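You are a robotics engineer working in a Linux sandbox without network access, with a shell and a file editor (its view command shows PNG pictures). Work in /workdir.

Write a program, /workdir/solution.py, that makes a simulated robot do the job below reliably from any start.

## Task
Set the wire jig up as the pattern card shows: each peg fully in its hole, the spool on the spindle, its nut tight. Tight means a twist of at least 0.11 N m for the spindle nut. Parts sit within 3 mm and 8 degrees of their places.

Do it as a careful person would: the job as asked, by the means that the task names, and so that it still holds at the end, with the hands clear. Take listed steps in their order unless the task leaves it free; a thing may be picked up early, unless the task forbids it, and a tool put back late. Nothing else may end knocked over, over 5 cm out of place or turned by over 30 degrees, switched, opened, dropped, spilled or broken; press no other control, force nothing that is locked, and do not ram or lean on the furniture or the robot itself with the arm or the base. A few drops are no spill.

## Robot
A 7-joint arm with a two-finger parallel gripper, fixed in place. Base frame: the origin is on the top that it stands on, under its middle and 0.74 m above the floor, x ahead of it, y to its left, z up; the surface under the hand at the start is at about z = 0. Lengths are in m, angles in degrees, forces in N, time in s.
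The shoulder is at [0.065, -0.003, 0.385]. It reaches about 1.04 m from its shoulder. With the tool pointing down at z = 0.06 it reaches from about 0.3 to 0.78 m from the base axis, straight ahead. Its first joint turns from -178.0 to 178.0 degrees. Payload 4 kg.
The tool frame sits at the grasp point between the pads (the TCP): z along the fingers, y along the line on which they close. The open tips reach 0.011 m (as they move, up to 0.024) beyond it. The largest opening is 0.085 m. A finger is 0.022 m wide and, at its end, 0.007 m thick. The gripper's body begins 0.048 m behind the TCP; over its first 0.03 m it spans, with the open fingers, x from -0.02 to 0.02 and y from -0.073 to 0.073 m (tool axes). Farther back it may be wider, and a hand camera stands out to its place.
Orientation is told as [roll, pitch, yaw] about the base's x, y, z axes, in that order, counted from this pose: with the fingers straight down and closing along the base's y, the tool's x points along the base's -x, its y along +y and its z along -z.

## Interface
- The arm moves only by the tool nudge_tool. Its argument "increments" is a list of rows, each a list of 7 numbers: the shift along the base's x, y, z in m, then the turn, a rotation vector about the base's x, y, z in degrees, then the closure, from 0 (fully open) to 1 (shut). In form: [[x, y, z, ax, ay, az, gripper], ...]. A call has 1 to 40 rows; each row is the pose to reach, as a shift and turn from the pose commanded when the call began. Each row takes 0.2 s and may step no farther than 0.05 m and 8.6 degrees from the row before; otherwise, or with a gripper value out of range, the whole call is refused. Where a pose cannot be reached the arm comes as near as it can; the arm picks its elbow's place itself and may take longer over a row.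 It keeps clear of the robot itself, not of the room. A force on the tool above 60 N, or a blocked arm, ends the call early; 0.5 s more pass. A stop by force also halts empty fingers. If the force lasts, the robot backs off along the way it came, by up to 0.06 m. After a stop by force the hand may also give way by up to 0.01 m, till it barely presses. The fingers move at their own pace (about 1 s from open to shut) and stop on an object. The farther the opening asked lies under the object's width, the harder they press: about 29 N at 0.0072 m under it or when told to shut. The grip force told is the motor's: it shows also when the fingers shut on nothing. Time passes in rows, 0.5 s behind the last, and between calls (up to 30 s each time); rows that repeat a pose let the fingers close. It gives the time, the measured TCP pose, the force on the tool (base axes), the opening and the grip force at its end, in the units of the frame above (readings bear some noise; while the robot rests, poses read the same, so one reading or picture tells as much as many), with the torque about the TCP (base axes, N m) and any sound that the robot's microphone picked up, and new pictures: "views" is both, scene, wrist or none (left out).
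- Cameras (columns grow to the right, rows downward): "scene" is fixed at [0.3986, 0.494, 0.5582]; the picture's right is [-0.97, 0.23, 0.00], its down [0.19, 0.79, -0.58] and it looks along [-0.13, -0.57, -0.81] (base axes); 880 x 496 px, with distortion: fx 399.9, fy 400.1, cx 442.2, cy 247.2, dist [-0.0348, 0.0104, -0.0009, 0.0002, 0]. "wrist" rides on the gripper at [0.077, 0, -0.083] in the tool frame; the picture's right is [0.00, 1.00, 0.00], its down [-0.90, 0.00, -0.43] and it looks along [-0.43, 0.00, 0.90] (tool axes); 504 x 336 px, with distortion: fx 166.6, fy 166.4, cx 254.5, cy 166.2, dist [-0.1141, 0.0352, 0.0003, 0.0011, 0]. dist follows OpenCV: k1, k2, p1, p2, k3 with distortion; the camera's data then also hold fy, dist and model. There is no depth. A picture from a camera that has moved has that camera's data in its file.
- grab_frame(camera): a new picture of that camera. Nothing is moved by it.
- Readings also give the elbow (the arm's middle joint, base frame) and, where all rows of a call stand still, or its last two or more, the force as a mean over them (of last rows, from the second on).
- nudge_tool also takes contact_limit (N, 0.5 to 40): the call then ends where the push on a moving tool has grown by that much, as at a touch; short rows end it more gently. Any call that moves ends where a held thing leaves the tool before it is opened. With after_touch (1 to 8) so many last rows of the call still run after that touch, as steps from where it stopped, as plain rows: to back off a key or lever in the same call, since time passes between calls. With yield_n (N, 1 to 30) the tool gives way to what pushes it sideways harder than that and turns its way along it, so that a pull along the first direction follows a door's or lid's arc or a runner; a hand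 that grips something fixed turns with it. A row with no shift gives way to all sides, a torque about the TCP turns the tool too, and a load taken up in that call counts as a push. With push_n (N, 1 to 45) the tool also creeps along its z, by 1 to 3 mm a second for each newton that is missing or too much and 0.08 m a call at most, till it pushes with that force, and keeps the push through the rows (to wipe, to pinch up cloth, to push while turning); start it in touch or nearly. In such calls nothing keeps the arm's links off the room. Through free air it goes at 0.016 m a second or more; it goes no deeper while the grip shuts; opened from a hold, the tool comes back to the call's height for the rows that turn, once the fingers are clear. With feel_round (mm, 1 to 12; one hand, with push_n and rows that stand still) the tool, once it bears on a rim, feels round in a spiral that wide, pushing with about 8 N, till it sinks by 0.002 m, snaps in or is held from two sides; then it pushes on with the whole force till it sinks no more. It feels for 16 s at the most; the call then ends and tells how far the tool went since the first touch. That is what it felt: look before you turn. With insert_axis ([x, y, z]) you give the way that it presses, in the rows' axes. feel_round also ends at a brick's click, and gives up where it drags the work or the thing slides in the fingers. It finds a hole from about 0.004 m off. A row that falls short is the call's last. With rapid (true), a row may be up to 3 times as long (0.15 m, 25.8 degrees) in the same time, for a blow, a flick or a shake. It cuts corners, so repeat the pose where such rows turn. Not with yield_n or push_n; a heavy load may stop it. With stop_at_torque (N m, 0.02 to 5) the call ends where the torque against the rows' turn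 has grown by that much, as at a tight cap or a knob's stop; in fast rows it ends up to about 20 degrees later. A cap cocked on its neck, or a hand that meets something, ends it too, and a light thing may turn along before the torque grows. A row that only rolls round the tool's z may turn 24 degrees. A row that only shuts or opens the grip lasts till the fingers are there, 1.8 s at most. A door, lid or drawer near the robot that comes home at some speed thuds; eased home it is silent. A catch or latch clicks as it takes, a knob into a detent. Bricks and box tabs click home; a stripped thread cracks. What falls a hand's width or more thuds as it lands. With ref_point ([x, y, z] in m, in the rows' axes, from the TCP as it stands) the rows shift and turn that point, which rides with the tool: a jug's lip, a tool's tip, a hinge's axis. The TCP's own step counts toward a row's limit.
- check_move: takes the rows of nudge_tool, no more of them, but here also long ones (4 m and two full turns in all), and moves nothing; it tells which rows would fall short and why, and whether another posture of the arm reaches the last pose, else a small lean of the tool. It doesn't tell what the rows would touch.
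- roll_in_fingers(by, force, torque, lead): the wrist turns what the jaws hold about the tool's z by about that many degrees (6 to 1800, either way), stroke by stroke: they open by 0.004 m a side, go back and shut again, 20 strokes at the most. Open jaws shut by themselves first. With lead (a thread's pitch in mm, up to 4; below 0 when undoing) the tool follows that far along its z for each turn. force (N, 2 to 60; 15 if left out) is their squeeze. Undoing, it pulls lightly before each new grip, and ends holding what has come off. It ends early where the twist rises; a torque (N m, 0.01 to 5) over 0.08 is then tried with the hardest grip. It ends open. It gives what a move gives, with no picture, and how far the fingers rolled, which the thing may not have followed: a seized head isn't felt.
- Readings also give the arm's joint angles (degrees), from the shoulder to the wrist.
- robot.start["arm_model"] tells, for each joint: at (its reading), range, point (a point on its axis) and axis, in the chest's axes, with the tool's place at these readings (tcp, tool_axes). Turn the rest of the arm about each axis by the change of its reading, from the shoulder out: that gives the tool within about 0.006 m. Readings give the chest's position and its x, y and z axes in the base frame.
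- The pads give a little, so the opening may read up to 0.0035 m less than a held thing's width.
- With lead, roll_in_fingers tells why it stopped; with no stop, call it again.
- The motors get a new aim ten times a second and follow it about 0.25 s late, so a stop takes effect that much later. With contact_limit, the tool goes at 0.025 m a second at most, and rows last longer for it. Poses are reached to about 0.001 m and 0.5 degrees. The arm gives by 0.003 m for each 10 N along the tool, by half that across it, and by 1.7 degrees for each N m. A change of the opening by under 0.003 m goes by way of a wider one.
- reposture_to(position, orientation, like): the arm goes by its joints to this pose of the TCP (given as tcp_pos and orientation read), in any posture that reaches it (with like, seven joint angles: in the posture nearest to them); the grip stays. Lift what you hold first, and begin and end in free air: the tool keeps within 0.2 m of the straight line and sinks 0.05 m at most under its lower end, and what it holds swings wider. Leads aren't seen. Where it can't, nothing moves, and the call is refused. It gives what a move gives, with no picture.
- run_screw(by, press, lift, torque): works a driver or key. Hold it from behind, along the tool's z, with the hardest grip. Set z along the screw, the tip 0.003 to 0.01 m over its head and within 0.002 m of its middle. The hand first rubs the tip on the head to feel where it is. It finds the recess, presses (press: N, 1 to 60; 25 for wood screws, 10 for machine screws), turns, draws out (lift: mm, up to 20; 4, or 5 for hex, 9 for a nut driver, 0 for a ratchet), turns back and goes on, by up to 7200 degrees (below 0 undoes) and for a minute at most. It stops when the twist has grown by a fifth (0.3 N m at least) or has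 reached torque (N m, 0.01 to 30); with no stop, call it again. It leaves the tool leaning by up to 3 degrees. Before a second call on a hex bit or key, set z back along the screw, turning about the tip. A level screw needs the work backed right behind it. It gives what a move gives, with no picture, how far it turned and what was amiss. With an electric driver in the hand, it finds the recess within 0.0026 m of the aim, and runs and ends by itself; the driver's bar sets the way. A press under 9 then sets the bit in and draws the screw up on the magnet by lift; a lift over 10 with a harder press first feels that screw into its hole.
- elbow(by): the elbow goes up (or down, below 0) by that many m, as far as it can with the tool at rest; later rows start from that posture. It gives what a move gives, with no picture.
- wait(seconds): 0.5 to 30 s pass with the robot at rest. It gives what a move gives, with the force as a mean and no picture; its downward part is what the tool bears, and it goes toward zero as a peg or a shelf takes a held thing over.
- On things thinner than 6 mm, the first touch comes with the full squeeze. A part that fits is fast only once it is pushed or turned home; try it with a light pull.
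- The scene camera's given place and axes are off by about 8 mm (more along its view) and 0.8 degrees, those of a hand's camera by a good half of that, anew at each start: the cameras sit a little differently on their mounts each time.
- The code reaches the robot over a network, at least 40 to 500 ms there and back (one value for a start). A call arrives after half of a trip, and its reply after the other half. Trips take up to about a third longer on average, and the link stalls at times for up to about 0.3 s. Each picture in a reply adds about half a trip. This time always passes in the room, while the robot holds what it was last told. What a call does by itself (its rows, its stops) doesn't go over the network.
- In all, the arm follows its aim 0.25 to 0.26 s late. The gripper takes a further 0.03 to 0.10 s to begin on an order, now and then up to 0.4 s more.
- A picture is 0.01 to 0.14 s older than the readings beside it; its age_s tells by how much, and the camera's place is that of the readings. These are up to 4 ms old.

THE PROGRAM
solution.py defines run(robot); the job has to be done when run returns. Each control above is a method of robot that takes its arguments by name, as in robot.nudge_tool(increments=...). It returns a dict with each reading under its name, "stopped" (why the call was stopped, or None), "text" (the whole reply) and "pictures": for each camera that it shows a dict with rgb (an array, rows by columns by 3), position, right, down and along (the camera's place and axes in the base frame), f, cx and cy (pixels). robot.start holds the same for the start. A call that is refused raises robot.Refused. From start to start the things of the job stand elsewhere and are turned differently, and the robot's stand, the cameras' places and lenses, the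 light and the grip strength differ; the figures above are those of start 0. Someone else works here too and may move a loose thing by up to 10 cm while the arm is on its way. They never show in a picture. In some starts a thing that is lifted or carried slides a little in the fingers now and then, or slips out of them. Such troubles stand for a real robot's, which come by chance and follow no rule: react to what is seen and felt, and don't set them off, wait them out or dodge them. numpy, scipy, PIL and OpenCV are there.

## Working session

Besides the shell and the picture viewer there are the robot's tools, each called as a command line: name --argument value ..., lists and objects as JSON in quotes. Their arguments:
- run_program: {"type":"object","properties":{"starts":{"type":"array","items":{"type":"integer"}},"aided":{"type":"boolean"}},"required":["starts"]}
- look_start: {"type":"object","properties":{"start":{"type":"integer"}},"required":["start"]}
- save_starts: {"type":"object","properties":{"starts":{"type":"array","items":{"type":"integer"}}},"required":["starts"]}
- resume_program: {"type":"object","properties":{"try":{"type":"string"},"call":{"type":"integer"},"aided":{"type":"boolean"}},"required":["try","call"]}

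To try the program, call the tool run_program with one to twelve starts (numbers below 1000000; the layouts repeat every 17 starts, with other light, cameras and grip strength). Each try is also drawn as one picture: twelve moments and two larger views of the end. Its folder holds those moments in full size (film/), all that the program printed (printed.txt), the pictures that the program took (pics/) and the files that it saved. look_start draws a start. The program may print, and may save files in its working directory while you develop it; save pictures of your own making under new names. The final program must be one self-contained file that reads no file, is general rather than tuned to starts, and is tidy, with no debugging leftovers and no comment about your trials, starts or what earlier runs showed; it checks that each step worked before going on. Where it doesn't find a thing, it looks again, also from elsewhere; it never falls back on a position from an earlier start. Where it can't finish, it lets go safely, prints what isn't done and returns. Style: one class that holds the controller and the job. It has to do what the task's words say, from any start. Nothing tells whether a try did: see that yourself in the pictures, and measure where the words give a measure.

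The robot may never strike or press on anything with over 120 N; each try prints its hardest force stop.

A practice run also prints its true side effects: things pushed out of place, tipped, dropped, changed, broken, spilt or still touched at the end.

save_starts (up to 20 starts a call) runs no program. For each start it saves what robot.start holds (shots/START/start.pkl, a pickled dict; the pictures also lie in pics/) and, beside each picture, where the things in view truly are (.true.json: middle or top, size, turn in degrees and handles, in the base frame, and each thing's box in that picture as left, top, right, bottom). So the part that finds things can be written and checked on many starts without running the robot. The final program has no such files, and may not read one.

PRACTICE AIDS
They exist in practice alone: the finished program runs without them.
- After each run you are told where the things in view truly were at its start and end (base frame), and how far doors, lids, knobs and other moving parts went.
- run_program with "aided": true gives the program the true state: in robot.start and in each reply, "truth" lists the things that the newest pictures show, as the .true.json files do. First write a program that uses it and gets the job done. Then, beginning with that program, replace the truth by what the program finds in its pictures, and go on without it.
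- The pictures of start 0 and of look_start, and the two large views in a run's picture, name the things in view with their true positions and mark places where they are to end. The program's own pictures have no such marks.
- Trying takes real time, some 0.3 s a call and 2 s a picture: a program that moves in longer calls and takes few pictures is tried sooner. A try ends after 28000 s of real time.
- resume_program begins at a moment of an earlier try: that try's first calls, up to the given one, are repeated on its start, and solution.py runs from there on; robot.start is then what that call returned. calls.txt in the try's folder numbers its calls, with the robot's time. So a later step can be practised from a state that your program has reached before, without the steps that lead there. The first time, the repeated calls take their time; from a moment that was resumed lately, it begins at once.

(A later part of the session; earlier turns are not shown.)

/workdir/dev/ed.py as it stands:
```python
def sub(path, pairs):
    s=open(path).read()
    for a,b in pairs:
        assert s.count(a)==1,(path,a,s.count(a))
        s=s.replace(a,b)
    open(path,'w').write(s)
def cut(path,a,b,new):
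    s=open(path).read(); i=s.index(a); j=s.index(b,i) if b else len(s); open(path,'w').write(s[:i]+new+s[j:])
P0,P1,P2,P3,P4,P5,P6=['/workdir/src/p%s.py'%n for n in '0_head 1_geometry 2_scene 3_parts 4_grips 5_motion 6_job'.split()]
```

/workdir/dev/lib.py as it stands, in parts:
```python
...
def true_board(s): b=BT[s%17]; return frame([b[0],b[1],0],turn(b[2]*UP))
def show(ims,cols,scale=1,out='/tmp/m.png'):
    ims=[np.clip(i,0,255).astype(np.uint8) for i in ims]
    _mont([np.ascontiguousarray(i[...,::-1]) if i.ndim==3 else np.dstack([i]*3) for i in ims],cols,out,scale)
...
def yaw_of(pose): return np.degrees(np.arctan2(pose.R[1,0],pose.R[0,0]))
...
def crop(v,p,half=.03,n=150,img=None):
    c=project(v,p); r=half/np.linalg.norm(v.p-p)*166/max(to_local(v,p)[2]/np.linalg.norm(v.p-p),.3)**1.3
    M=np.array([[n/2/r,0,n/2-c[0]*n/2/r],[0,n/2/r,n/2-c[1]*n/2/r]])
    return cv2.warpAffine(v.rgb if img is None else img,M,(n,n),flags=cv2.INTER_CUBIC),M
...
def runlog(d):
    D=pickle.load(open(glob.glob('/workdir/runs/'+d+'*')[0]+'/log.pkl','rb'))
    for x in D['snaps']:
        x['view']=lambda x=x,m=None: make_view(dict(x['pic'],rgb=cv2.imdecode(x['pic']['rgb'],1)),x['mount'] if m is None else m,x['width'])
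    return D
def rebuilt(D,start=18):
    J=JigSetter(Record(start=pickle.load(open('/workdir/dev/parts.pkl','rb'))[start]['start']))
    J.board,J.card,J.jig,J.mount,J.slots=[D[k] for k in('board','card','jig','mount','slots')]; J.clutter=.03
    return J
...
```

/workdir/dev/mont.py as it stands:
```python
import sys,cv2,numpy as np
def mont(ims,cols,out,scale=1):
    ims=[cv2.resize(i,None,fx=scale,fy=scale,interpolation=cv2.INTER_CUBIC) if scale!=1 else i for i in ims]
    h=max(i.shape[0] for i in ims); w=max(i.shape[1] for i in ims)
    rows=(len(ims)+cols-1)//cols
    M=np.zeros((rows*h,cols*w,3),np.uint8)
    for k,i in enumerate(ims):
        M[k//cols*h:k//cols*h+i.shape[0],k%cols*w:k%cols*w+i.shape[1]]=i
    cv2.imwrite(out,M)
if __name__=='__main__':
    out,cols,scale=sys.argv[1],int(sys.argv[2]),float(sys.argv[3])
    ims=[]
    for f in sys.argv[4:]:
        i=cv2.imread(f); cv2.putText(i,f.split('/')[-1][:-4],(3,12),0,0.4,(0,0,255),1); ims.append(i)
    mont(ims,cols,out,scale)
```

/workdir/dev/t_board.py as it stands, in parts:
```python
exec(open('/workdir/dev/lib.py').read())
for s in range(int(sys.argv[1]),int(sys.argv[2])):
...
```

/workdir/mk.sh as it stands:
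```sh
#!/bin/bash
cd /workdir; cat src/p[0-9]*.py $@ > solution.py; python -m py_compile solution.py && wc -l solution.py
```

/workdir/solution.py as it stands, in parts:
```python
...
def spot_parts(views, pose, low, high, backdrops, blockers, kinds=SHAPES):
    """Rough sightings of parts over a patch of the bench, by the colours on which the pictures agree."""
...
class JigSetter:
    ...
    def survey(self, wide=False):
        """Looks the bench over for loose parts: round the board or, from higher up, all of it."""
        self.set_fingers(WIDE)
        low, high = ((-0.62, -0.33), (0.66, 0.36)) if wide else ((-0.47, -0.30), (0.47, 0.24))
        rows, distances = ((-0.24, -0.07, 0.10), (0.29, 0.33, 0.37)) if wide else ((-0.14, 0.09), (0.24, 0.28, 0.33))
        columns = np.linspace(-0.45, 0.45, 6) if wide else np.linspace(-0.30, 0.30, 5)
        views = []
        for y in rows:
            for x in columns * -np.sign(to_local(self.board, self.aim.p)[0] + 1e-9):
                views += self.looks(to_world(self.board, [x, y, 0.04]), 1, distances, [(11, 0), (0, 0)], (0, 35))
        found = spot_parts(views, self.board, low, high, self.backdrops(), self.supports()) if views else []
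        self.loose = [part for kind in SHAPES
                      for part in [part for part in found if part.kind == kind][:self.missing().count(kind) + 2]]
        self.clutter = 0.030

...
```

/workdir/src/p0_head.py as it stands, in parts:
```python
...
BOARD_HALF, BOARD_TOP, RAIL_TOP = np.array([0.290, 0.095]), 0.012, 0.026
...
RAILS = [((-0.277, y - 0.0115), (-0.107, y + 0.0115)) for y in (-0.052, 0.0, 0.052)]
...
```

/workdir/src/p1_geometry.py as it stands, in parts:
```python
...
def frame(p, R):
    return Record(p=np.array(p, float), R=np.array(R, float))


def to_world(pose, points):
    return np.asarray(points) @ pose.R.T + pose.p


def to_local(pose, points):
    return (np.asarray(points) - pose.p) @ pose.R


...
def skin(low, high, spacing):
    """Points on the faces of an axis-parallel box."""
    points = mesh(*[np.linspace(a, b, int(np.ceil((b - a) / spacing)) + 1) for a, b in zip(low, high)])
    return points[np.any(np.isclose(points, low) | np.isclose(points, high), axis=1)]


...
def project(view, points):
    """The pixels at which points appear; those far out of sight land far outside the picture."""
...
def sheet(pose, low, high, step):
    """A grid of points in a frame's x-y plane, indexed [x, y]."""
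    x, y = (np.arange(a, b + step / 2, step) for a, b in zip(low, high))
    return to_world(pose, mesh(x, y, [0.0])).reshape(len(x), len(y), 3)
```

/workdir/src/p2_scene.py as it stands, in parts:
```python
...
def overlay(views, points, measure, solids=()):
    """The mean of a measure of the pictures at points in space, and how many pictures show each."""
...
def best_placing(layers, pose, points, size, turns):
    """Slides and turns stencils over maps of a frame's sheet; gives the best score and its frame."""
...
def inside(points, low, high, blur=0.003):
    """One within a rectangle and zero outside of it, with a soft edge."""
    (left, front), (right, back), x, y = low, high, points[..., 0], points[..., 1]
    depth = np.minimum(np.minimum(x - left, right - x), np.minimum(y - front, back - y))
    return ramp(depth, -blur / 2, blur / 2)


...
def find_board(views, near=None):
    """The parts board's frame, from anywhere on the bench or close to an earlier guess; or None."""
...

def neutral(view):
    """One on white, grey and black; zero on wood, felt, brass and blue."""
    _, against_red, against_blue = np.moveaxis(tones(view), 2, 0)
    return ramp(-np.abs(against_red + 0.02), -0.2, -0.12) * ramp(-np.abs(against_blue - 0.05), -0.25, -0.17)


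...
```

run_program --starts '[238,250]' --aided true

```text
start 238: the program ran to its end; ended at 1039 s after 510 calls; force stops 0; side effects: none; picture: runs/030_start238/film.png
truly, at the start (base frame, m): wire jig middle [0.454, 0.12, 0.035], turned -135.0 degrees; large former middle [0.351, 0.217, 0.016], turned -10.0 degrees; large former middle [0.691, 0.192, 0.016], turned -115.0 degrees; medium former middle [0.465, 0.322, 0.016], turned 102.0 degrees; medium former middle [0.723, 0.33, 0.016], turned -92.0 degrees; brass peg middle [0.675, 0.319, 0.03], turned -6.0 degrees; brass peg middle [0.419, 0.252, 0.016], turned -59.0 degrees; brass peg middle [0.742, 0.224, 0.016], turned 157.0 degrees; brass peg middle [0.555, 0.374, 0.016], turned 168.0 degrees; copper spool middle [0.23, 0.098, 0.011], turned -115.0 degrees; spindle nut middle [0.323, 0.152, 0.007], turned -47.0 degrees; jig parts board middle [0.478, 0.144, 0.013], turned -135.0 degrees
truly, at the end (base frame, m): wire jig middle [0.454, 0.119, 0.035], turned -135.0 degrees; large former middle [0.52, 0.157, 0.039], turned -25.0 degrees; large former middle [0.464, 0.101, 0.039], turned -52.0 degrees; medium former middle [0.478, 0.199, 0.039], turned 88.0 degrees; medium former middle [0.421, 0.143, 0.039], turned -94.0 degrees; brass peg middle [0.464, 0.157, 0.039], turned 136.0 degrees; brass peg middle [0.506, 0.086, 0.039], turned 5.0 degrees; brass peg middle [0.534, 0.114, 0.039], turned -90.0 degrees; brass peg middle [0.435, 0.185, 0.039], turned 171.0 degrees; brass peg middle [0.492, 0.129, 0.039], turned 108.0 degrees; copper spool middle [0.411, 0.047, 0.033], turned -130.0 degrees; spindle nut middle [0.411, 0.048, 0.053], turned -62.0 degrees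; jig pattern card middle [0.635, -0.016, 0.133], turned -137.0 degrees; jig parts board middle [0.478, 0.144, 0.013], turned -135.0 degrees
Setback: the fingers met something beside the brass peg.
The jig is set up as the card shows.

start 250: the program ran to its end; ended at 942 s after 499 calls; force stops 0; side effects: none; picture: runs/030_start250/film.png
truly, at the start (base frame, m): wire jig middle [0.644, 0.236, 0.035], turned 0.0 degrees; large former middle [0.278, 0.249, 0.016], turned 7.0 degrees; large former middle [0.334, 0.142, 0.028], turned 96.0 degrees; medium former middle [0.317, 0.362, 0.016], turned -126.0 degrees; medium former middle [0.544, 0.347, 0.016], turned 90.0 degrees; brass peg middle [0.529, 0.098, 0.016], turned -151.0 degrees; brass peg middle [0.483, 0.117, 0.006], turned -160.0 degrees; brass peg middle [0.395, 0.108, 0.016], turned 151.0 degrees; brass peg middle [0.474, 0.258, 0.028], turned 178.0 degrees; brass peg middle [0.398, 0.321, 0.028], turned 125.0 degrees; copper spool middle [0.838, 0.092, 0.011], turned 46.0 degrees; spindle nut middle [0.65, 0.096, 0.007], turned 132.0 degrees; jig parts board middle [0.61, 0.236, 0.013], turned 0.0 degrees
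truly, at the end (base frame, m): wire jig middle [0.643, 0.236, 0.035], turned 0.0 degrees; large former middle [0.569, 0.256, 0.039], turned -8.0 degrees; large former middle [0.649, 0.255, 0.039], turned 63.0 degrees; medium former middle [0.649, 0.196, 0.039], turned -156.0 degrees; medium former middle [0.569, 0.195, 0.039], turned 75.0 degrees; brass peg middle [0.609, 0.255, 0.039], turned -136.0 degrees; brass peg middle [0.609, 0.216, 0.039], turned 173.0 degrees; brass peg middle [0.609, 0.176, 0.039], turned 152.0 degrees; brass peg middle [0.589, 0.296, 0.039], turned 178.0 degrees; brass peg middle [0.629, 0.296, 0.039], turned 109.0 degrees; copper spool middle [0.724, 0.256, 0.033], turned 59.0 degrees; spindle nut middle [0.724, 0.256, 0.053], turned 156.0 degrees; jig parts board middle [0.61, 0.236, 0.013], turned 0.0 degrees; jig pattern card middle [0.59, 0.489, 0.133], turned 0.0 degrees
Setback: the large former left the fingers.
The jig is set up as the card shows.
```

```bash
cd /workdir && ./mk.sh; for d in runs/03*_start238 runs/03*_start250; do echo == $d; grep -E "< calibrate" $d/log.txt; grep -B9 "! pick" $d/log.txt | grep -v -E "snap|> touch|> plan|< plan" | cut -c1-200; done
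```

```text
1897 solution.py
== runs/030_start238
  < calibrate None [478.4 143.4  33.8] [ 0.6 -0.2 -1.2][ 4.   1.5 -3.9 -0.2 -0.5 -0.3 -0.3 -1.1 -1.1] 19s
 > inspect brass peg[684.9 307.8  21.7] 0.86 @223/241
 < inspect brass peg[685.1 307.4  23.9] 1.04 err [ 1.1 -1.1 -0.1] tilt 56/60 9s
 > pick brass peg[685.1 307.4  23.9] 0.36 brass peg[-2.   0.  18.2] 0.00 @231/251
    seen_at 0.92 brass peg
  < touch 0.0038 F [-1.2, 0.6, -0.2] 3s
 ! pick the fingers met something beside the brass peg
== runs/030_start250
  < calibrate None [609.4 235.2  34.1] [-1.1 -0.8 -0.9][-3.9  3.2  3.4  0.  -0.1 -0.7 -0.6 -0.8 -1.2] 19s
```

```bash
cd /workdir && grep -B9 -A18 "! pick" runs/030_start238/log.txt | cut -c1-170; cat > /tmp/a.py <<'E'
exec(open('/workdir/dev/lib.py').read())
import re
D=runlog('030_start238'); t=true_board(238); print('board',to_local(t,D['board'].p)*1e3,yaw_of(D['board']))
L=open('/workdir/runs/030_start238/log.txt').read(); n=int(re.findall(r'snap (\d+)',L[:L.index('! pick')])[-1])
J=rebuilt(D); ims=[]
p=np.array([.6851,.3074,.0239])
for x in D['snaps'][n-3:n+5]:
    v=x['view'](); im,M=crop(v,p,.06,330); im=np.ascontiguousarray(np.clip(im,0,255).astype(np.uint8))
    for lo,hi in RAILS:
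        for u in project(v,to_world(J.board,skin((*lo,RAIL_TOP),(*hi,RAIL_TOP+1e-9),.001))):
            pass
        q=np.array([[lo[0],lo[1]],[hi[0],lo[1]],[hi[0],hi[1]],[lo[0],hi[1]],[lo[0],lo[1]]]); pts=np.vstack([np.linspace(a,b,40) for a,b in zip(q,q[1:])])
        for u in project(v,to_world(J.board,np.c_[pts,np.full(len(pts),RAIL_TOP)])):
            a,b=M@[*u,1]
            if 0<=a<329 and 0<=b<329: im[int(b),int(a)]=(255,0,255)
    ims.append(im)
    if x['stack'][-1]=='pick': print('hand in board',to_local(J.board,x['hand'].p)*1e3,'\n',J.board.R.T@x['hand'].R,x['width'])
print(to_local(J.board,p)*1e3)
show(ims,4,1)
E
python /tmp/a.py
```

```text
 > inspect brass peg[684.9 307.8  21.7] 0.86 @223/241
 < inspect brass peg[685.1 307.4  23.9] 1.04 err [ 1.1 -1.1 -0.1] tilt 56/60 9s
 > plan_pick brass peg[685.1 307.4  23.9] 0.36 brass peg in D3 @231/250
 < plan_pick brass peg[-2.   0.  18.2] 0.00  1s
 > pick brass peg[685.1 307.4  23.9] 0.36 brass peg[-2.   0.  18.2] 0.00 @231/251
    snap 37
    seen_at 0.92 brass peg
  > touch . 0.0080 @238/257
  < touch 0.0038 F [-1.2, 0.6, -0.2] 3s
 ! pick the fingers met something beside the brass peg
 > recover @242/260
 > inspect brass peg[556.6 372.7  22. ] 0.77 @245/262
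    * elbow {'by': 0.3} [688.6 305.1 130.2] F [0.2, 0.4, 0.2] q [ 18.  80.  -9.  15.  -7.  91. 111.] None ('out of reach, approached as far as the arm can', 'row 1')
    * elbow {'by': 0.3} [578.7 274.6  75.2] F [0.0, 0.1, 0.5] q [ 47.  55.  13. 102.  72.  12.  34.] None ('out of reach, approached as far as the arm can', 'row 1')
 < inspect brass peg[555.5 373.1  21. ] 0.88 err [ 0.5 -0.9 -0.5] tilt 0/0 15s
 > plan_pick brass peg[555.5 373.1  21. ] 0.36 brass peg in D3 @258/277
 < plan_pick brass peg[-3.   0.  17.2] 0.00  0s
 > pick brass peg[555.5 373.1  21. ] 0.36 brass peg[-3.   0.  17.2] 0.00 @258/277
    snap 41
    seen_at 0.57 brass peg
  > touch . 0.0080 @266/283
  < touch 0.0013 F [-0.6, 0.5, 0.1] 3s
 < pick None held [-2.9  0.  18.4] pitch 0 w 0.0117 11s
 > insert brass peg in D3 @273/289
  > line_up brass peg in D3 @273/289
   > bring brass peg in D3 @273/289
      * elbow {'by': 0.3} [553.5 375.6  92.8] F [0.0, -0.5, 0.4] q [ 31.  62. -14.  65.  16.  55.  88.] None ('out of reach, approached as far as the arm can', 'row 1')
   < bring pose[493.  131.9  62.1][-0.  0. 58.]  5s
board [-0.143 -0.402  0.   ] -135.60000000000002
hand in board [-262.821   31.451   92.   ] 
 [[-0.055 -0.998 -0.015]
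 [-0.956  0.057 -0.287]
 [ 0.287 -0.002 -0.958]] 0.0214
hand in board [-216.07  -111.185   92.3  ] 
 [[ 0.01  -1.     0.002]
 [-1.    -0.01   0.   ]
 [ 0.    -0.002 -1.   ]] 0.0223
[-262.154   28.559   23.9  ]
```

View /tmp/m.png

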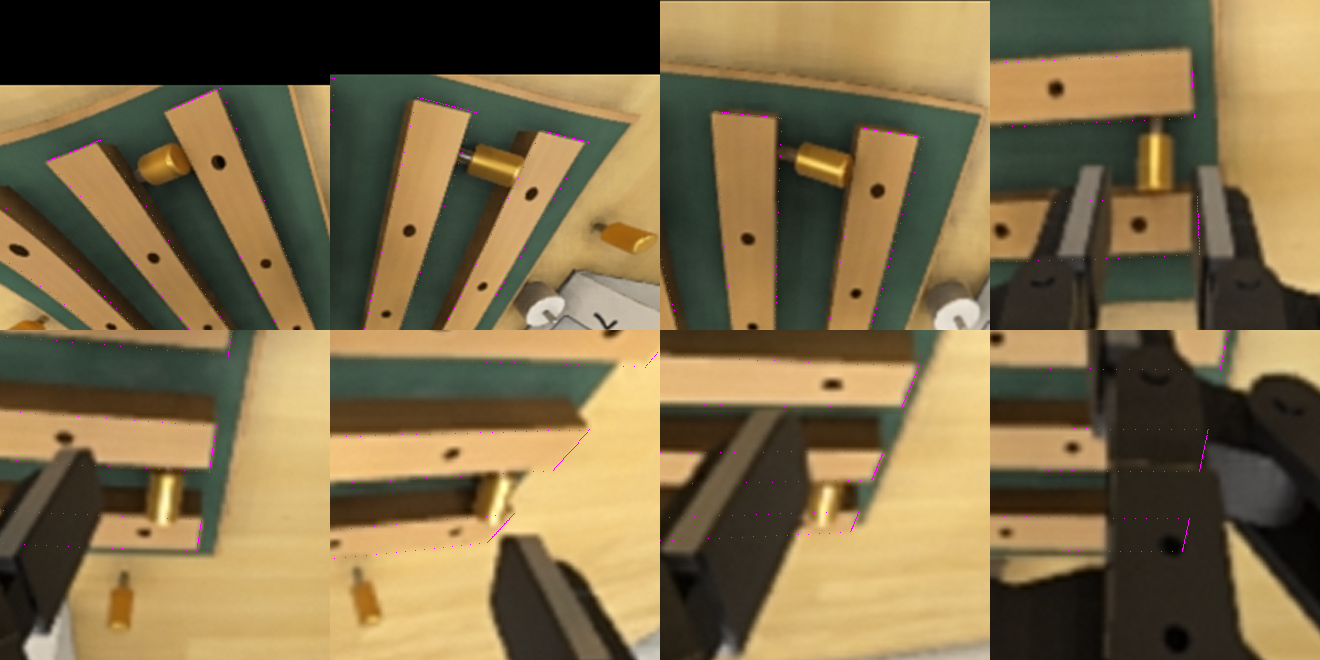

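```bash
cd /workdir && cat > dev/t_rails.py <<'E'
exec(open('/workdir/dev/lib.py').read())
marks=np.array([[-.27,0,0],[-.11,0,0]]); A=[]
for f in sorted(glob.glob('/workdir/runs/0[123]*/log.pkl'))[-28:]:
    d=f.split('/')[-2]; s=int(d.split('start')[1]); D=runlog(d)
    X=[x for x in D['snaps'] if x['stack'][-1:]==['survey']][:10]
    if len(X)<8 or d.startswith(('022','023','024','025')): continue
    V=[x['view']() for x in X]; t=true_board(s); t0=time.time()
    b=find_board(V,D['board']); t1=time.time()
    err=lambda b:(to_local(t,to_world(b,marks))-marks)[:,:2].ravel()[[0,1,3]]*1e3
    row=[err(D['board']),err(b)]
    if 'find_rails' in globals(): row.append(err(find_rails(V,D['board'])))
    A.append(np.r_[tuple(row)]); print(s,s%17,A[-1].round(1),'%.1f %.1f'%(t1-t0,time.time()-t1))
A=np.array(A); print(A.mean(0),'\n',A.std(0),'\n',abs(A).max(0))
E
cat > /tmp/e.py <<'E'
exec(open('/workdir/dev/ed.py').read())
sub(P2,[('''def neutral(view):''','''def find_rails(views, board):
    """The board's frame, set so that it fits the tops of its rails closely; fingers have to go between them."""
    def stencil(points):
        return sum(inside(points, low - 0.004, high + 0.004, 0.002) + inside(points, low + 0.004, high - 0.004, 0.002)
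                   - 2 * inside(points, low, high, 0.002) for low, high in RAILS - middle[:2])

    middle = np.r_[np.mean(RAILS, axis=(0, 1)), RAIL_TOP]
    tops = frame(to_world(board, middle), board.R)
    points = sheet(tops, (-0.105, -0.085), (0.105, 0.085), 0.001)
    found = best_placing([(overlay(views, points, felt)[0], stencil)], tops, points, 0.095, np.arange(-2, 2.1, 0.2))[1]
    return frame(to_world(found, -middle), found.R) if np.linalg.norm(found.p - tops.p) < 0.008 else board


def neutral(view):''')])
E
python /tmp/e.py; python dev/t_rails.py
```

```text
172 2 [ 1.9  1.3 -0.4  1.9 -0.1 -0.9  2.9  0.8  0.2] 0.3 0.1
173 3 [-2.  -4.8 -3.2 -2.  -1.4 -0.6  1.   0.7  1.3] 0.3 0.1
175 5 [-2.6  1.5  1.5 -0.6 -0.5 -0.5 -2.6  1.5  1.5] 0.3 0.1
176 6 [-0.1  2.1  2.1 -0.1  1.5  0.7  1.9  3.7  2.5] 0.2 0.1
178 8 [0.  2.  2.  0.  1.4 0.6 2.  1.5 0.4] 0.3 0.1
179 9 [ 3.9  1.4  0.6 -0.1  0.   0.   1.9 -1.1 -0.8] 0.3 0.1
181 11 [-4.   0.   0.   0.   0.6  1.4  2.   4.5  3.4] 0.3 0.1
182 12 [-1.7  2.8  1.1  0.3  1.3  0.5  0.3  1.2  0.7] 0.3 0.1
183 13 [-1.9  1.4  1.4  0.1  1.4  1.4  3.1  3.9  2.8] 0.3 0.1
184 14 [0.  0.1 0.1 0.  0.1 0.1 3.  2.6 1.5] 0.3 0.1
186 16 [0.  0.  0.  0.  0.  0.  4.  3.5 2.4] 0.3 0.1
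192 5 [ 0.   1.1  0.3  0.  -0.3 -0.3  2.   0.5  0.8] 0.3 0.1
205 1 [-0.9 -1.3 -1.3 -0.9  0.7  0.7  2.1  2.3  1.2] 0.3 0.1
206 2 [ 1.9  1.   1.   1.9 -1.  -1.   5.9  4.6  3.5] 0.3 0.1
209 5 [-1.4  4.1  2.4 -1.4  1.3  1.3  3.6  3.5  2.9] 0.3 0.1
212 8 [0.  0.  0.  0.  0.  0.  3.  3.4 0.6] 0.3 0.1
215 11 [0.1 0.  0.  0.1 1.4 0.6 2.1 1.  1. ] 0.3 0.1
217 13 [ 0.5  0.5 -0.4  0.5  1.1  1.1  1.5  0.9  1.2] 0.3 0.1
220 16 [-1.8  1.8  1.   0.2  0.4  0.4  4.2 -0.7 -0.5] 0.3 0.1
221 0 [-2.2 -1.8 -1.  -0.2 -0.4 -0.4  2.8  1.7  1.4] 0.3 0.1
227 6 [-0.1 -1.3 -0.5  1.9  0.1  0.1  1.9  0.3 -0. ] 0.3 0.1
228 7 [-2.   0.   0.   0.   0.   0.   3.   2.5  1.4] 0.3 0.1
229 8 [ 0.  -2.8 -1.2  0.   0.   0.   3.   2.   2. ] 0.3 0.1
238 0 [-0.1  2.4  0.7 -0.1  1.6  1.6  3.9  3.8  3.3] 0.3 0.1
250 12 [-1.9 -0.5 -0.5  0.1 -0.5 -0.5  0.1 -1.   0.1] 0.3 0.1
[-0.574  0.442  0.241  0.063  0.353  0.252  2.341  1.912  1.398] 
 [1.624 1.857 1.202 0.852 0.827 0.712 1.584 1.649 1.192] 
 [4.    4.848 3.173 2.017 1.598 1.598 5.86  4.59  3.473]
```

```bash
cd /workdir && cat > /tmp/e.py <<'E'
exec(open('/workdir/dev/ed.py').read())
cut(P2,'def find_rails(','def neutral(view):','')
sub(P6,[('''        found = spot_parts(views, self.board, low, high,''','''        if len(views) >= 8:
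            self.board = find_board(views, self.board) or self.board
        found = spot_parts(views, self.board, low, high,'''),
('''"""Looks the bench over for loose parts: round the board or, from higher up, all of it."""''','''"""Looks for loose parts round the board or, from higher up, on all the bench; measures the board anew."""''')])
E
python /tmp/e.py; ./mk.sh; awk 'length>120' solution.py | wc -l; diff solution.py /tmp/final_v4.py; cp solution.py /tmp/final_v5.py; cat > /tmp/a.py <<'E'
exec(open('/workdir/dev/lib.py').read())
from itertools import groupby
marks=np.array([[-.27,0,0],[.27,0,0]])
for f in sorted(glob.glob('/workdir/runs/0[123]*/log.pkl')):
    d=f.split('/')[-2]; s=int(d.split('start')[1])
    try: D=runlog(d)
    except Exception: continue
    G=[list(g) for k,g in groupby(D['snaps'],lambda x:x['stack'][-1:]==['survey']) if k]
    for X in G[1:4]:
        if len(X)>=8:
            t=true_board(s); b=find_board([x['view']() for x in X],D['board'])
            print(s,len(X),b and round(abs(to_local(t,to_world(b,marks))-marks).max()*1e3,1),end=' | ')
E
python /tmp/a.py
```

```text
1899 solution.py
0
1393c1393
<         """Looks for loose parts round the board or, from higher up, on all the bench; measures the board anew."""
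---
>         """Looks the bench over for loose parts: round the board or, from higher up, all of it."""
1402,1403d1401
<         if len(views) >= 8:
<             self.board = find_board(views, self.board) or self.board
56 10 2.4 | 56 10 2.4 | 57 10 0.5 | 60 10 2.1 | 61 10 1.4 | 65 10 0.1 | 65 14 1.4 | 67 10 0.0 | 70 10 1.9 | 71 10 3.4 | 100 10 1.2 | 92 10 0.4 | 143 10 0.3 | 168 10 0.7 | 168 10 0.7 | 168 10 0.7 | 171 10 0.8 | 173 10 2.0 | 176 10 0.1 | 181 10 2.0 | 183 10 0.6 | 183 10 0.6 | 184 10 2.0 | 212 10 0.0 | 215 10 1.4 | 217 10 1.5 | 192 10 0.4 | 192 10 1.8 | 192 10 1.8 | 192 10 0.4 | 192 10 0.4 | 192 10 2.2 | 192 10 1.6 | 192 10 0.4 | 221 10 1.8 | 221 10 0.4 | 228 10 0.0 | 250 10 0.5 | 
```

run_program --starts '[170000,170002,170004,170005,170006,170008,170009,170011,170013,170014,170015,170016]'

```text
start 170000: the program ran to its end; ended at 953 s after 464 calls; force stops 0; side effects: none; picture: runs/031_start170000/film.png
truly, at the start (base frame, m): wire jig middle [0.454, 0.121, 0.035], turned -135.0 degrees; large former middle [0.351, 0.217, 0.016], turned -10.0 degrees; large former middle [0.691, 0.192, 0.016], turned -115.0 degrees; medium former middle [0.465, 0.322, 0.016], turned 102.0 degrees; medium former middle [0.723, 0.33, 0.016], turned -92.0 degrees; brass peg middle [0.493, 0.343, 0.016], turned 151.0 degrees; brass peg middle [0.675, 0.319, 0.03], turned -6.0 degrees; brass peg middle [0.419, 0.252, 0.016], turned -59.0 degrees; brass peg middle [0.742, 0.224, 0.016], turned 157.0 degrees; brass peg middle [0.555, 0.374, 0.016], turned 168.0 degrees; copper spool middle [0.23, 0.098, 0.011], turned -115.0 degrees; spindle nut middle [0.323, 0.152, 0.007], turned -47.0 degrees; jig pattern card middle [0.635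, -0.016, 0.133], turned -137.0 degrees; jig parts board middle [0.478, 0.144, 0.013], turned -135.0 degrees
truly, at the end (base frame, m): wire jig middle [0.455, 0.121, 0.035], turned -135.0 degrees; large former middle [0.52, 0.158, 0.039], turned -25.0 degrees; large former middle [0.464, 0.102, 0.039], turned 142.0 degrees; medium former middle [0.422, 0.144, 0.039], turned 88.0 degrees; medium former middle [0.479, 0.201, 0.039], turned -92.0 degrees; brass peg middle [0.492, 0.13, 0.039], turned 151.0 degrees; brass peg middle [0.464, 0.158, 0.039], turned -41.0 degrees; brass peg middle [0.507, 0.088, 0.039], turned -104.0 degrees; brass peg middle [0.436, 0.187, 0.039], turned 172.0 degrees; brass peg middle [0.535, 0.116, 0.039], turned 139.0 degrees; copper spool middle [0.411, 0.049, 0.033], turned -69.0 degrees; spindle nut middle [0.411, 0.049, 0.053], turned -57.0 degrees; jig parts board middle [0.478, 0.144, 0.013], turned -135.0 degrees; jig pattern card middle [0.635, -0.016, 0.133], turned -137.0 degrees
The jig is set up as the card shows.

start 170002: the program ran to its end; ended at 1088 s after 501 calls; force stops 0; side effects: none; picture: runs/031_start170002/film.png
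truly, at the start (base frame, m): wire jig middle [0.402, 0.102, 0.035], turned 53.0 degrees; large former middle [0.597, 0.303, 0.026], turned 93.0 degrees; large former middle [0.621, 0.4, 0.016], turned 38.0 degrees; medium former middle [0.484, 0.351, 0.016], turned 44.0 degrees; medium former middle [0.697, 0.274, 0.013], turned 75.0 degrees; brass peg middle [0.663, 0.298, 0.028], turned 135.0 degrees; brass peg middle [0.55, 0.041, 0.006], turned 54.0 degrees; brass peg middle [0.433, -0.057, 0.016], turned 166.0 degrees; brass peg middle [0.723, 0.219, 0.016], turned 30.0 degrees; brass peg middle [0.569, 0.406, 0.016], turned -154.0 degrees; copper spool middle [0.333, -0.09, 0.023], turned -162.0 degrees; spindle nut middle [0.225, -0.021, 0.019], turned -150.0 degrees; jig parts board middle [0.443, 0.109, 0.013], turned -135.0 degrees; jig pattern card middle [0.667, -0.046, 0.133], turned -135.0 degrees
truly, at the end (base frame, m): wire jig middle [0.401, 0.101, 0.035], turned 54.0 degrees; large former middle [0.389, 0.119, 0.039], turned 68.0 degrees; large former middle [0.342, 0.054, 0.039], turned -27.0 degrees; medium former middle [0.39, 0.019, 0.039], turned 8.0 degrees; medium former middle [0.437, 0.083, 0.039], turned -147.0 degrees; brass peg middle [0.345, 0.126, 0.039], turned 128.0 degrees; brass peg middle [0.365, 0.086, 0.039], turned 81.0 degrees; brass peg middle [0.321, 0.094, 0.039], turned -170.0 degrees; brass peg middle [0.429, 0.039, 0.039], turned 23.0 degrees; brass peg middle [0.397, 0.063, 0.039], turned -176.0 degrees; copper spool middle [0.434, 0.179, 0.033], turned 145.0 degrees; spindle nut middle [0.434, 0.179, 0.053], turned -130.0 degrees; jig parts board middle [0.443, 0.109, 0.013], turned -135.0 degrees; jig pattern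 card middle [0.667, -0.046, 0.133], turned -135.0 degrees
The jig is set up as the card shows.

start 170004: the program ran to its end; ended at 814 s after 436 calls; force stops 0; side effects: none; picture: runs/031_start170004/film.png
truly, at the start (base frame, m): wire jig middle [0.49, 0.156, 0.035], turned -135.0 degrees; large former middle [0.698, 0.248, 0.028], turned -150.0 degrees; large former middle [0.745, 0.409, 0.016], turned 59.0 degrees; medium former middle [0.648, 0.271, 0.028], turned -92.0 degrees; medium former middle [0.678, 0.471, 0.016], turned -128.0 degrees; brass peg middle [0.611, 0.39, 0.028], turned -64.0 degrees; brass peg middle [0.371, 0.213, 0.016], turned 139.0 degrees; brass peg middle [0.662, 0.437, 0.028], turned -80.0 degrees; brass peg middle [0.523, 0.314, 0.028], turned 144.0 degrees; brass peg middle [0.51, 0.346, 0.016], turned -3.0 degrees; copper spool middle [0.368, -0.072, 0.023], turned 168.0 degrees; spindle nut middle [0.356, 0.063, 0.019], turned 28.0 degrees; jig parts board middle [0.513, 0.179, 0.013], turned -135.0 degrees
truly, at the end (base frame, m): wire jig middle [0.49, 0.156, 0.035], turned -135.0 degrees; large former middle [0.5, 0.137, 0.039], turned -179.0 degrees; large former middle [0.556, 0.194, 0.039], turned 45.0 degrees; medium former middle [0.514, 0.236, 0.039], turned -92.0 degrees; medium former middle [0.458, 0.18, 0.039], turned -143.0 degrees; brass peg middle [0.542, 0.123, 0.039], turned -78.0 degrees; brass peg middle [0.472, 0.222, 0.039], turned 140.0 degrees; brass peg middle [0.529, 0.166, 0.039], turned -95.0 degrees; brass peg middle [0.5, 0.194, 0.039], turned 129.0 degrees; brass peg middle [0.571, 0.152, 0.039], turned -18.0 degrees; copper spool middle [0.447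, 0.085, 0.033], turned 107.0 degrees; spindle nut middle [0.447, 0.085, 0.053], turned 34.0 degrees; jig parts board middle [0.514, 0.18, 0.013], turned -135.0 degrees; jig pattern card middle [0.675, -0.035, 0.133], turned -125.0 degrees
The jig is set up as the card shows.

start 170005: the program ran to its end; ended at 1121 s after 562 calls; force stops 0; side effects: none; picture: runs/031_start170005/film.png
truly, at the start (base frame, m): wire jig middle [0.49, 0.156, 0.035], turned -135.0 degrees; large former middle [0.73, 0.428, 0.016], turned -54.0 degrees; large former middle [0.706, 0.341, 0.025], turned 72.0 degrees; medium former middle [0.57, 0.45, 0.016], turned 76.0 degrees; medium former middle [0.414, 0.276, 0.016], turned -40.0 degrees; brass peg middle [0.664, 0.474, 0.016], turned 118.0 degrees; brass peg middle [0.628, 0.212, 0.03], turned -179.0 degrees; brass peg middle [0.788, 0.293, 0.006], turned 45.0 degrees; brass peg middle [0.675, 0.182, 0.016], turned 175.0 degrees; brass peg middle [0.61, 0.432, 0.016], turned 109.0 degrees; copper spool middle [0.349, -0.014, 0.023], turned 178.0 degrees; spindle nut middle [0.33, 0.197, 0.007], turned 146.0 degrees; jig parts board middle [0.513, 0.18, 0.013], turned -135.0 degrees
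truly, at the end (base frame, m): wire jig middle [0.49, 0.156, 0.035], turned -135.0 degrees; large former middle [0.556, 0.194, 0.039], turned -69.0 degrees; large former middle [0.499, 0.137, 0.039], turned 5.0 degrees; medium former middle [0.513, 0.236, 0.039], turned 62.0 degrees; medium former middle [0.456, 0.18, 0.039], turned -55.0 degrees; brass peg middle [0.57, 0.151, 0.039], turned 102.0 degrees; brass peg middle [0.471, 0.222, 0.039], turned -150.0 degrees; brass peg middle [0.542, 0.123, 0.039], turned 42.0 degrees; brass peg middle [0.499, 0.194, 0.039], turned -171.0 degrees; brass peg middle [0.528, 0.166, 0.039], turned 87.0 degrees; copper spool middle [0.446, 0.084, 0.033], turned -167.0 degrees; spindle nut middle [0.446, 0.084, 0.053], turned 96.0 degrees; jig parts board middle [0.513, 0.18, 0.013], turned -135.0 degrees; jig pattern card middle [0.684, -0.036, 0.133], turned -127.0 degrees
Setback: the fingers missed the brass peg.
The jig is set up as the card shows.

start 170006: the program ran to its end; ended at 969 s after 439 calls; force stops 0; side effects: none; picture: runs/031_start170006/film.png
truly, at the start (base frame, m): wire jig middle [0.296, 0.252, 0.031], turned 146.0 degrees; large former middle [0.61, 0.403, 0.016], turned 27.0 degrees; large former middle [0.528, 0.443, 0.016], turned -96.0 degrees; medium former middle [0.411, 0.132, 0.028], turned -53.0 degrees; medium former middle [0.487, 0.126, 0.028], turned -177.0 degrees; brass peg middle [0.378, 0.107, 0.028], turned -115.0 degrees; brass peg middle [0.488, 0.389, 0.016], turned -16.0 degrees; brass peg middle [0.659, 0.229, 0.016], turned 100.0 degrees; brass peg middle [0.631, 0.261, 0.028], turned -122.0 degrees; brass peg middle [0.451, 0.034, 0.016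], turned 110.0 degrees; copper spool middle [0.203, 0.064, 0.023], turned 155.0 degrees; spindle nut middle [0.218, -0.012, 0.019], turned 179.0 degrees; jig pattern card middle [0.593, -0.064, 0.133], turned -125.0 degrees; jig parts board middle [0.407, 0.144, 0.013], turned -135.0 degrees
truly, at the end (base frame, m): wire jig middle [0.295, 0.253, 0.031], turned 146.0 degrees; large former middle [0.344, 0.196, 0.039], turned 39.0 degrees; large former middle [0.278, 0.24, 0.035], turned -84.0 degrees; medium former middle [0.311, 0.289, 0.034], turned -24.0 degrees; medium former middle [0.378, 0.245, 0.039], turned -151.0 degrees; brass peg middle [0.311, 0.218, 0.037], turned -59.0 degrees; brass peg middle [0.356, 0.284, 0.036], turned -19.0 degrees; brass peg middle [0.305, 0.174, 0.039], turned 128.0 degrees; brass peg middle [0.272, 0.195, 0.036], turned -110.0 degrees; brass peg middle [0.334, 0.251, 0.036], turned 152.0 degrees; copper spool middle [0.216, 0.281, 0.025], turned -179.0 degrees; spindle nut middle [0.215, 0.282, 0.044], turned -108.0 degrees; jig parts board middle [0.407, 0.144, 0.013], turned -135.0 degrees
The jig is set up as the card shows.

start 170008: the program ran to its end; ended at 1158 s after 609 calls; force stops 0; side effects: none; picture: runs/031_start170008/film.png
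truly, at the start (base frame, m): wire jig middle [0.347, -0.017, 0.033], turned -163.0 degrees; large former middle [0.514, 0.014, 0.016], turned -75.0 degrees; large former middle [0.783, -0.206, 0.016], turned -58.0 degrees; medium former middle [0.42, -0.188, 0.028], turned -138.0 degrees; medium former middle [0.689, -0.229, 0.028], turned 109.0 degrees; brass peg middle [0.749, -0.255, 0.016], turned 89.0 degrees; brass peg middle [0.618, -0.25, 0.006], turned 63.0 degrees; brass peg middle [0.69, -0.161, 0.021], turned 148.0 degrees; brass peg middle [0.57, -0.15, 0.03], turned -52.0 degrees; brass peg middle [0.511, -0.246, 0.016], turned -64.0 degrees; copper spool middle [0.314, -0.2, 0.023], turned 75.0 degrees; spindle nut middle [0.195, -0.253, 0.012], turned -4.0 degrees; jig pattern card middle [0.417, -0.373, 0.133], turned -178.0 degrees; jig parts board middle [0.44, -0.136, 0.013], turned -180.0 degrees
truly, at the end (base frame, m): wire jig middle [0.347, -0.016, 0.033], turned -163.0 degrees; large former middle [0.423, -0.012, 0.036], turned -73.0 degrees; large former middle [0.347, -0.036, 0.038], turned 133.0 degrees; medium former middle [0.405, 0.044, 0.031], turned -105.0 degrees; medium former middle [0.329, 0.021, 0.033], turned 126.0 degrees; brass peg middle [0.373, 0.014, 0.034], turned 121.0 degrees; brass peg middle [0.416, -0.056, 0.04], turned -100.0 degrees; brass peg middle [0.377, -0.068, 0.041], turned -101.0 degrees; brass peg middle [0.361, 0.051, 0.03], turned -22.0 degrees; brass peg middle [0.385, -0.024, 0.037], turned 29.0 degrees; copper spool middle [0.275, -0.059, 0.035], turned 77.0 degrees; spindle nut middle [0.275, -0.058, 0.054], turned -110.0 degrees; jig parts board middle [0.44, -0.137, 0.013], turned -180.0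 degrees; jig pattern card middle [0.417, -0.373, 0.133], turned -178.0 degrees
The jig is set up as the card shows.

start 170009: the program ran to its end; ended at 954 s after 481 calls; force stops 0; side effects: none; picture: runs/031_start170009/film.png
truly, at the start (base frame, m): wire jig middle [0.398, 0.332, 0.033], turned 78.0 degrees; large former middle [0.463, 0.146, 0.028], turned -50.0 degrees; large former middle [0.359, 0.056, 0.016], turned 140.0 degrees; medium former middle [0.714, 0.328, 0.016], turned -55.0 degrees; medium former middle [0.63, 0.342, 0.016], turned -143.0 degrees; brass peg middle [0.515, 0.173, 0.028], turned -37.0 degrees; brass peg middle [0.741, 0.156, 0.016], turned -155.0 degrees; brass peg middle [0.398, 0.107, 0.016], turned -67.0 degrees; brass peg middle [0.611, 0.248, 0.028], turned 153.0 degrees; brass peg middle [0.77, 0.248, 0.016], turned 138.0 degrees; copper spool middle [0.243, 0.326, 0.019], turned -8.0 degrees; spindle nut middle [0.196, 0.121, 0.019], turned 80.0 degrees; jig pattern card middle [0.414, -0.056, 0.133], turned -180.0 degrees; jig parts board middle [0.44, 0.214, 0.013], turned -180.0 degrees
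truly, at the end (base frame, m): wire jig middle [0.398, 0.333, 0.033], turned 78.0 degrees; large former middle [0.38, 0.344, 0.036], turned -45.0 degrees; large former middle [0.364, 0.266, 0.042], turned -80.0 degrees; medium former middle [0.438, 0.332, 0.037], turned -36.0 degrees; medium former middle [0.422, 0.254, 0.043], turned -140.0 degrees; brass peg middle [0.45, 0.289, 0.04], turned -19.0 degrees; brass peg middle [0.372, 0.305, 0.039], turned 139.0 degrees; brass peg middle [0.329, 0.294, 0.04], turned -33.0 degrees; brass peg middle [0.411, 0.297, 0.039], turned 172.0 degrees; brass peg middle [0.337, 0.332, 0.037], turned 172.0 degrees; copper spool middle [0.395, 0.416, 0.025], turned -20.0 degrees; spindle nut middle [0.395, 0.418, 0.044], turned 88.0 degrees; jig parts board middle [0.44, 0.213, 0.013], turned -180.0 degrees; jig pattern card middle [0.414, -0.056, 0.133], turned -180.0 degrees
The jig is set up as the card shows.

start 170011: the program ran to its end; ended at 1240 s after 614 calls; force stops 0; side effects: none; picture: runs/031_start170011/film.png
truly, at the start (base frame, m): wire jig middle [0.469, 0.206, 0.035], turned -111.0 degrees; large former middle [0.752, 0.316, 0.016], turned 38.0 degrees; large former middle [0.697, 0.253, 0.028], turned 33.0 degrees; medium former middle [0.772, -0.01, 0.01], turned 40.0 degrees; medium former middle [0.839, 0.198, 0.01], turned 89.0 degrees; brass peg middle [0.627, 0.049, 0.016], turned -93.0 degrees; brass peg middle [0.631, 0.139, 0.021], turned -178.0 degrees; brass peg middle [0.635, 0.315, 0.016], turned 35.0 degrees; brass peg middle [0.658, 0.202, 0.03], turned 136.0 degrees; brass peg middle [0.782, 0.044, 0.006], turned 5.0 degrees; copper spool middle [0.267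, 0.088, 0.023], turned -97.0 degrees; spindle nut middle [0.238, 0.2, 0.019], turned -59.0 degrees; jig pattern card middle [0.491, -0.075, 0.133], turned -179.0 degrees; jig parts board middle [0.49, 0.164, 0.013], turned -180.0 degrees
truly, at the end (base frame, m): wire jig middle [0.469, 0.206, 0.035], turned -111.0 degrees; large former middle [0.514, 0.267, 0.039], turned -13.0 degrees; large former middle [0.485, 0.192, 0.039], turned 43.0 degrees; medium former middle [0.458, 0.289, 0.039], turned -174.0 degrees; medium former middle [0.43, 0.214, 0.039], turned 124.0 degrees; brass peg middle [0.462, 0.244, 0.039], turned -69.0 degrees; brass peg middle [0.544, 0.234, 0.039], turned -128.0 degrees; brass peg middle [0.5, 0.23, 0.039], turned 30.0 degrees; brass peg middle [0.425, 0.258, 0.039], turned 161.0 degrees; brass peg middle [0.53, 0.197, 0.039], turned -112.0 degrees; copper spool middle [0.459, 0.123, 0.033], turned -103.0 degrees; spindle nut middle [0.459, 0.122, 0.053], turned -88.0 degrees; jig parts board middle [0.49, 0.164, 0.013], turned 180.0 degrees; jig pattern card middle [0.491, -0.075, 0.133], turned -179.0 degrees
Setback: the medium former left the fingers.
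Setback: the brass peg left the fingers.
The jig is set up as the card shows.

start 170013: the program ran to its end; ended at 1301 s after 647 calls; force stops 0; side effects: none; picture: runs/031_start170013/film.png
truly, at the start (base frame, m): wire jig middle [0.419, 0.227, 0.035], turned -135.0 degrees; large former middle [0.617, 0.329, 0.03], turned -109.0 degrees; large former middle [0.534, 0.436, 0.03], turned 166.0 degrees; medium former middle [0.547, 0.388, 0.023], turned 85.0 degrees; medium former middle [0.729, 0.408, 0.016], turned 95.0 degrees; brass peg middle [0.534, 0.513, 0.006], turned 44.0 degrees; brass peg middle [0.352, 0.32, 0.016], turned -37.0 degrees; brass peg middle [0.587, 0.512, 0.028], turned -45.0 degrees; brass peg middle [0.402, 0.378, 0.016], turned 11.0 degrees; brass peg middle [0.703, 0.461, 0.016], turned 3.0 degrees; copper spool middle [0.301, -0.034, 0.02], turned 140.0 degrees; spindle nut middle [0.266, 0.112, 0.019], turned 55.0 degrees; jig pattern card middle [0.638, 0.05, 0.133], turned -146.0 degrees
truly, at the end (base frame, m): wire jig middle [0.419, 0.227, 0.035], turned -135.0 degrees; large former middle [0.485, 0.265, 0.039], turned 4.0 degrees; large former middle [0.429, 0.209, 0.039], turned 123.0 degrees; medium former middle [0.443, 0.307, 0.039], turned 114.0 degrees; medium former middle [0.386, 0.251, 0.039], turned -85.0 degrees; brass peg middle [0.471, 0.195, 0.039], turned 40.0 degrees; brass peg middle [0.4, 0.293, 0.039], turned -35.0 degrees; brass peg middle [0.457, 0.236, 0.039], turned -60.0 degrees; brass peg middle [0.429, 0.265, 0.039], turned -4.0 degrees; brass peg middle [0.499, 0.222, 0.039], turned -14.0 degrees; copper spool middle [0.375, 0.155, 0.033], turned 123.0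 degrees; spindle nut middle [0.376, 0.156, 0.053], turned 60.0 degrees; jig parts board middle [0.443, 0.25, 0.013], turned -135.0 degrees; jig pattern card middle [0.638, 0.05, 0.133], turned -146.0 degrees
Setback: the medium former left the fingers.
The jig is set up as the card shows.

start 170014: the program ran to its end; ended at 1099 s after 577 calls; force stops 0; side effects: none; picture: runs/031_start170014/film.png
truly, at the start (base frame, m): wire jig middle [0.392, 0.313, 0.035], turned 123.0 degrees; large former middle [0.639, 0.393, 0.016], turned -33.0 degrees; large former middle [0.707, 0.095, 0.016], turned 174.0 degrees; medium former middle [0.563, 0.35, 0.016], turned 166.0 degrees; medium former middle [0.731, 0.342, 0.016], turned 83.0 degrees; brass peg middle [0.701, 0.355, 0.016], turned -173.0 degrees; brass peg middle [0.759, 0.198, 0.006], turned 82.0 degrees; brass peg middle [0.52, 0.134, 0.028], turned -178.0 degrees; brass peg middle [0.694, 0.3, 0.028], turned 160.0 degrees; brass peg middle [0.771, 0.249, 0.016], turned -9.0 degrees; copper spool middle [0.176, 0.304, 0.023], turned 102.0 degrees; spindle nut middle [0.171, 0.238, 0.019], turned 133.0 degrees; jig pattern card middle [0.393, -0.051, 0.133], turned 178.0 degrees; jig parts board middle [0.44, 0.214, 0.013], turned 180.0 degrees
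truly, at the end (base frame, m): wire jig middle [0.391, 0.314, 0.035], turned 123.0 degrees; large former middle [0.371, 0.308, 0.039], turned -63.0 degrees; large former middle [0.414, 0.241, 0.039], turned -168.0 degrees; medium former middle [0.464, 0.273, 0.039], turned 171.0 degrees; medium former middle [0.421, 0.34, 0.038], turned 101.0 degrees; brass peg middle [0.369, 0.236, 0.039], turned -170.0 degrees; brass peg middle [0.46, 0.318, 0.039], turned -85.0 degrees; brass peg middle [0.348, 0.269, 0.039], turned -144.0 degrees; brass peg middle [0.392, 0.275, 0.039], turned 178.0 degrees; brass peg middle [0.426, 0.296, 0.039], turned 10.0 degrees; copper spool middle [0.33, 0.371, 0.033], turned 90.0 degrees; spindle nut middle [0.33, 0.371, 0.053], turned 125.0 degrees; jig parts board middle [0.44, 0.214, 0.013], turned -180.0 degrees; jig pattern card middle [0.393, -0.051, 0.133], turned 178.0 degrees
Setback: the large former is no longer where it was.
The jig is set up as the card shows.

start 170015: the program ran to its end; ended at 1281 s after 652 calls; force stops 0; side effects: none; picture: runs/031_start170015/film.png
truly, at the start (base frame, m): wire jig middle [0.378, 0.173, 0.035], turned 128.0 degrees; large former middle [0.748, 0.348, 0.016], turned 174.0 degrees; large former middle [0.704, 0.381, 0.016], turned -166.0 degrees; medium former middle [0.646, 0.433, 0.016], turned -117.0 degrees; medium former middle [0.679, 0.125, 0.016], turned 165.0 degrees; brass peg middle [0.524, 0.354, 0.016], turned -112.0 degrees; brass peg middle [0.588, 0.228, 0.028], turned -19.0 degrees; brass peg middle [0.47, 0.291, 0.016], turned -1.0 degrees; brass peg middle [0.582, 0.195, 0.03], turned -53.0 degrees; brass peg middle [0.435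, 0.282, 0.016], turned 80.0 degrees; copper spool middle [0.271, -0.101, 0.011], turned -72.0 degrees; spindle nut middle [0.568, 0.115, 0.019], turned -16.0 degrees; jig parts board middle [0.478, 0.144, 0.013], turned -135.0 degrees
truly, at the end (base frame, m): wire jig middle [0.378, 0.173, 0.035], turned 128.0 degrees; large former middle [0.748, 0.348, 0.016], turned 174.0 degrees; large former middle [0.704, 0.381, 0.016], turned -166.0 degrees; medium former middle [0.646, 0.433, 0.016], turned -117.0 degrees; medium former middle [0.679, 0.125, 0.016], turned 165.0 degrees; brass peg middle [0.524, 0.354, 0.016], turned -112.0 degrees; brass peg middle [0.588, 0.228, 0.028], turned -19.0 degrees; brass peg middle [0.47, 0.291, 0.016], turned -1.0 degrees; brass peg middle [0.582, 0.195, 0.03], turned -53.0 degrees; brass peg middle [0.435, 0.282, 0.016], turned 80.0 degrees; copper spool middle [0.271, -0.101, 0.011], turned -72.0 degrees; spindle nut middle [0.568, 0.115, 0.019], turned -16.0 degrees; jig pattern card middle [0.65, -0.072, 0.133], turned -134.0 degrees; jig parts board middle [0.478, 0.144, 0.013], turned -135.0 degrees
Setback: the pattern card could not be read.
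Setback: the pattern card could not be read.
Setback: the pattern card could not be read.
Setback: the pattern card could not be read.
Setback: the pattern card could not be read.
Setback: the pattern card could not be read.
Setback: the pattern card could not be read.
Setback: the pattern card could not be read.
Setback: the pattern card could not be read.
Setback: the pattern card could not be read.
Setback: the pattern card could not be read.
Setback: the pattern card could not be read.
Setback: the pattern card could not be read.
Setback: the pattern card could not be read.
Not done: everything

start 170016: the program ran to its end; ended at 952 s after 470 calls; force stops 0; side effects: none; picture: runs/031_start170016/film.png
truly, at the start (base frame, m): wire jig middle [0.644, 0.236, 0.035], turned 0.0 degrees; large former middle [0.438, 0.101, 0.014], turned -180.0 degrees; large former middle [0.338, 0.324, 0.028], turned 0.0 degrees; medium former middle [0.5, 0.086, 0.016], turned 154.0 degrees; medium former middle [0.294, 0.166, 0.016], turned -150.0 degrees; brass peg middle [0.295, 0.239, 0.006], turned -88.0 degrees; brass peg middle [0.303, 0.352, 0.016], turned -27.0 degrees; brass peg middle [0.404, 0.259, 0.028], turned -71.0 degrees; brass peg middle [0.256, 0.241, 0.016], turned 152.0 degrees; brass peg middle [0.586, 0.099, 0.016], turned -99.0 degrees; copper spool middle [0.874, 0.342, 0.02], turned 97.0 degrees; spindle nut middle [0.77, 0.086, 0.007], turned 42.0 degrees; jig pattern card middle [0.578, 0.483, 0.133], turned 8.0 degrees; jig parts board middle [0.61, 0.236, 0.013], turned 0.0 degrees
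truly, at the end (base frame, m): wire jig middle [0.643, 0.235, 0.035], turned 0.0 degrees; large former middle [0.569, 0.255, 0.039], turned 146.0 degrees; large former middle [0.649, 0.255, 0.039], turned -60.0 degrees; medium former middle [0.569, 0.195, 0.039], turned 169.0 degrees; medium former middle [0.649, 0.195, 0.039], turned -150.0 degrees; brass peg middle [0.609, 0.175, 0.039], turned -86.0 degrees; brass peg middle [0.589, 0.296, 0.039], turned -57.0 degrees; brass peg middle [0.63, 0.295, 0.039], turned -86.0 degrees; brass peg middle [0.609, 0.215, 0.039], turned 123.0 degrees; brass peg middle [0.61, 0.255, 0.039], turned -83.0 degrees; copper spool middle [0.724, 0.254, 0.033], turned 83.0 degrees; spindle nut middle [0.724, 0.255, 0.053], turned 66.0 degrees; jig parts board middle [0.61, 0.236, 0.013], turned 0.0 degrees; jig pattern card middle [0.578, 0.483, 0.133], turned 8.0 degrees
The jig is set up as the card shows.
```

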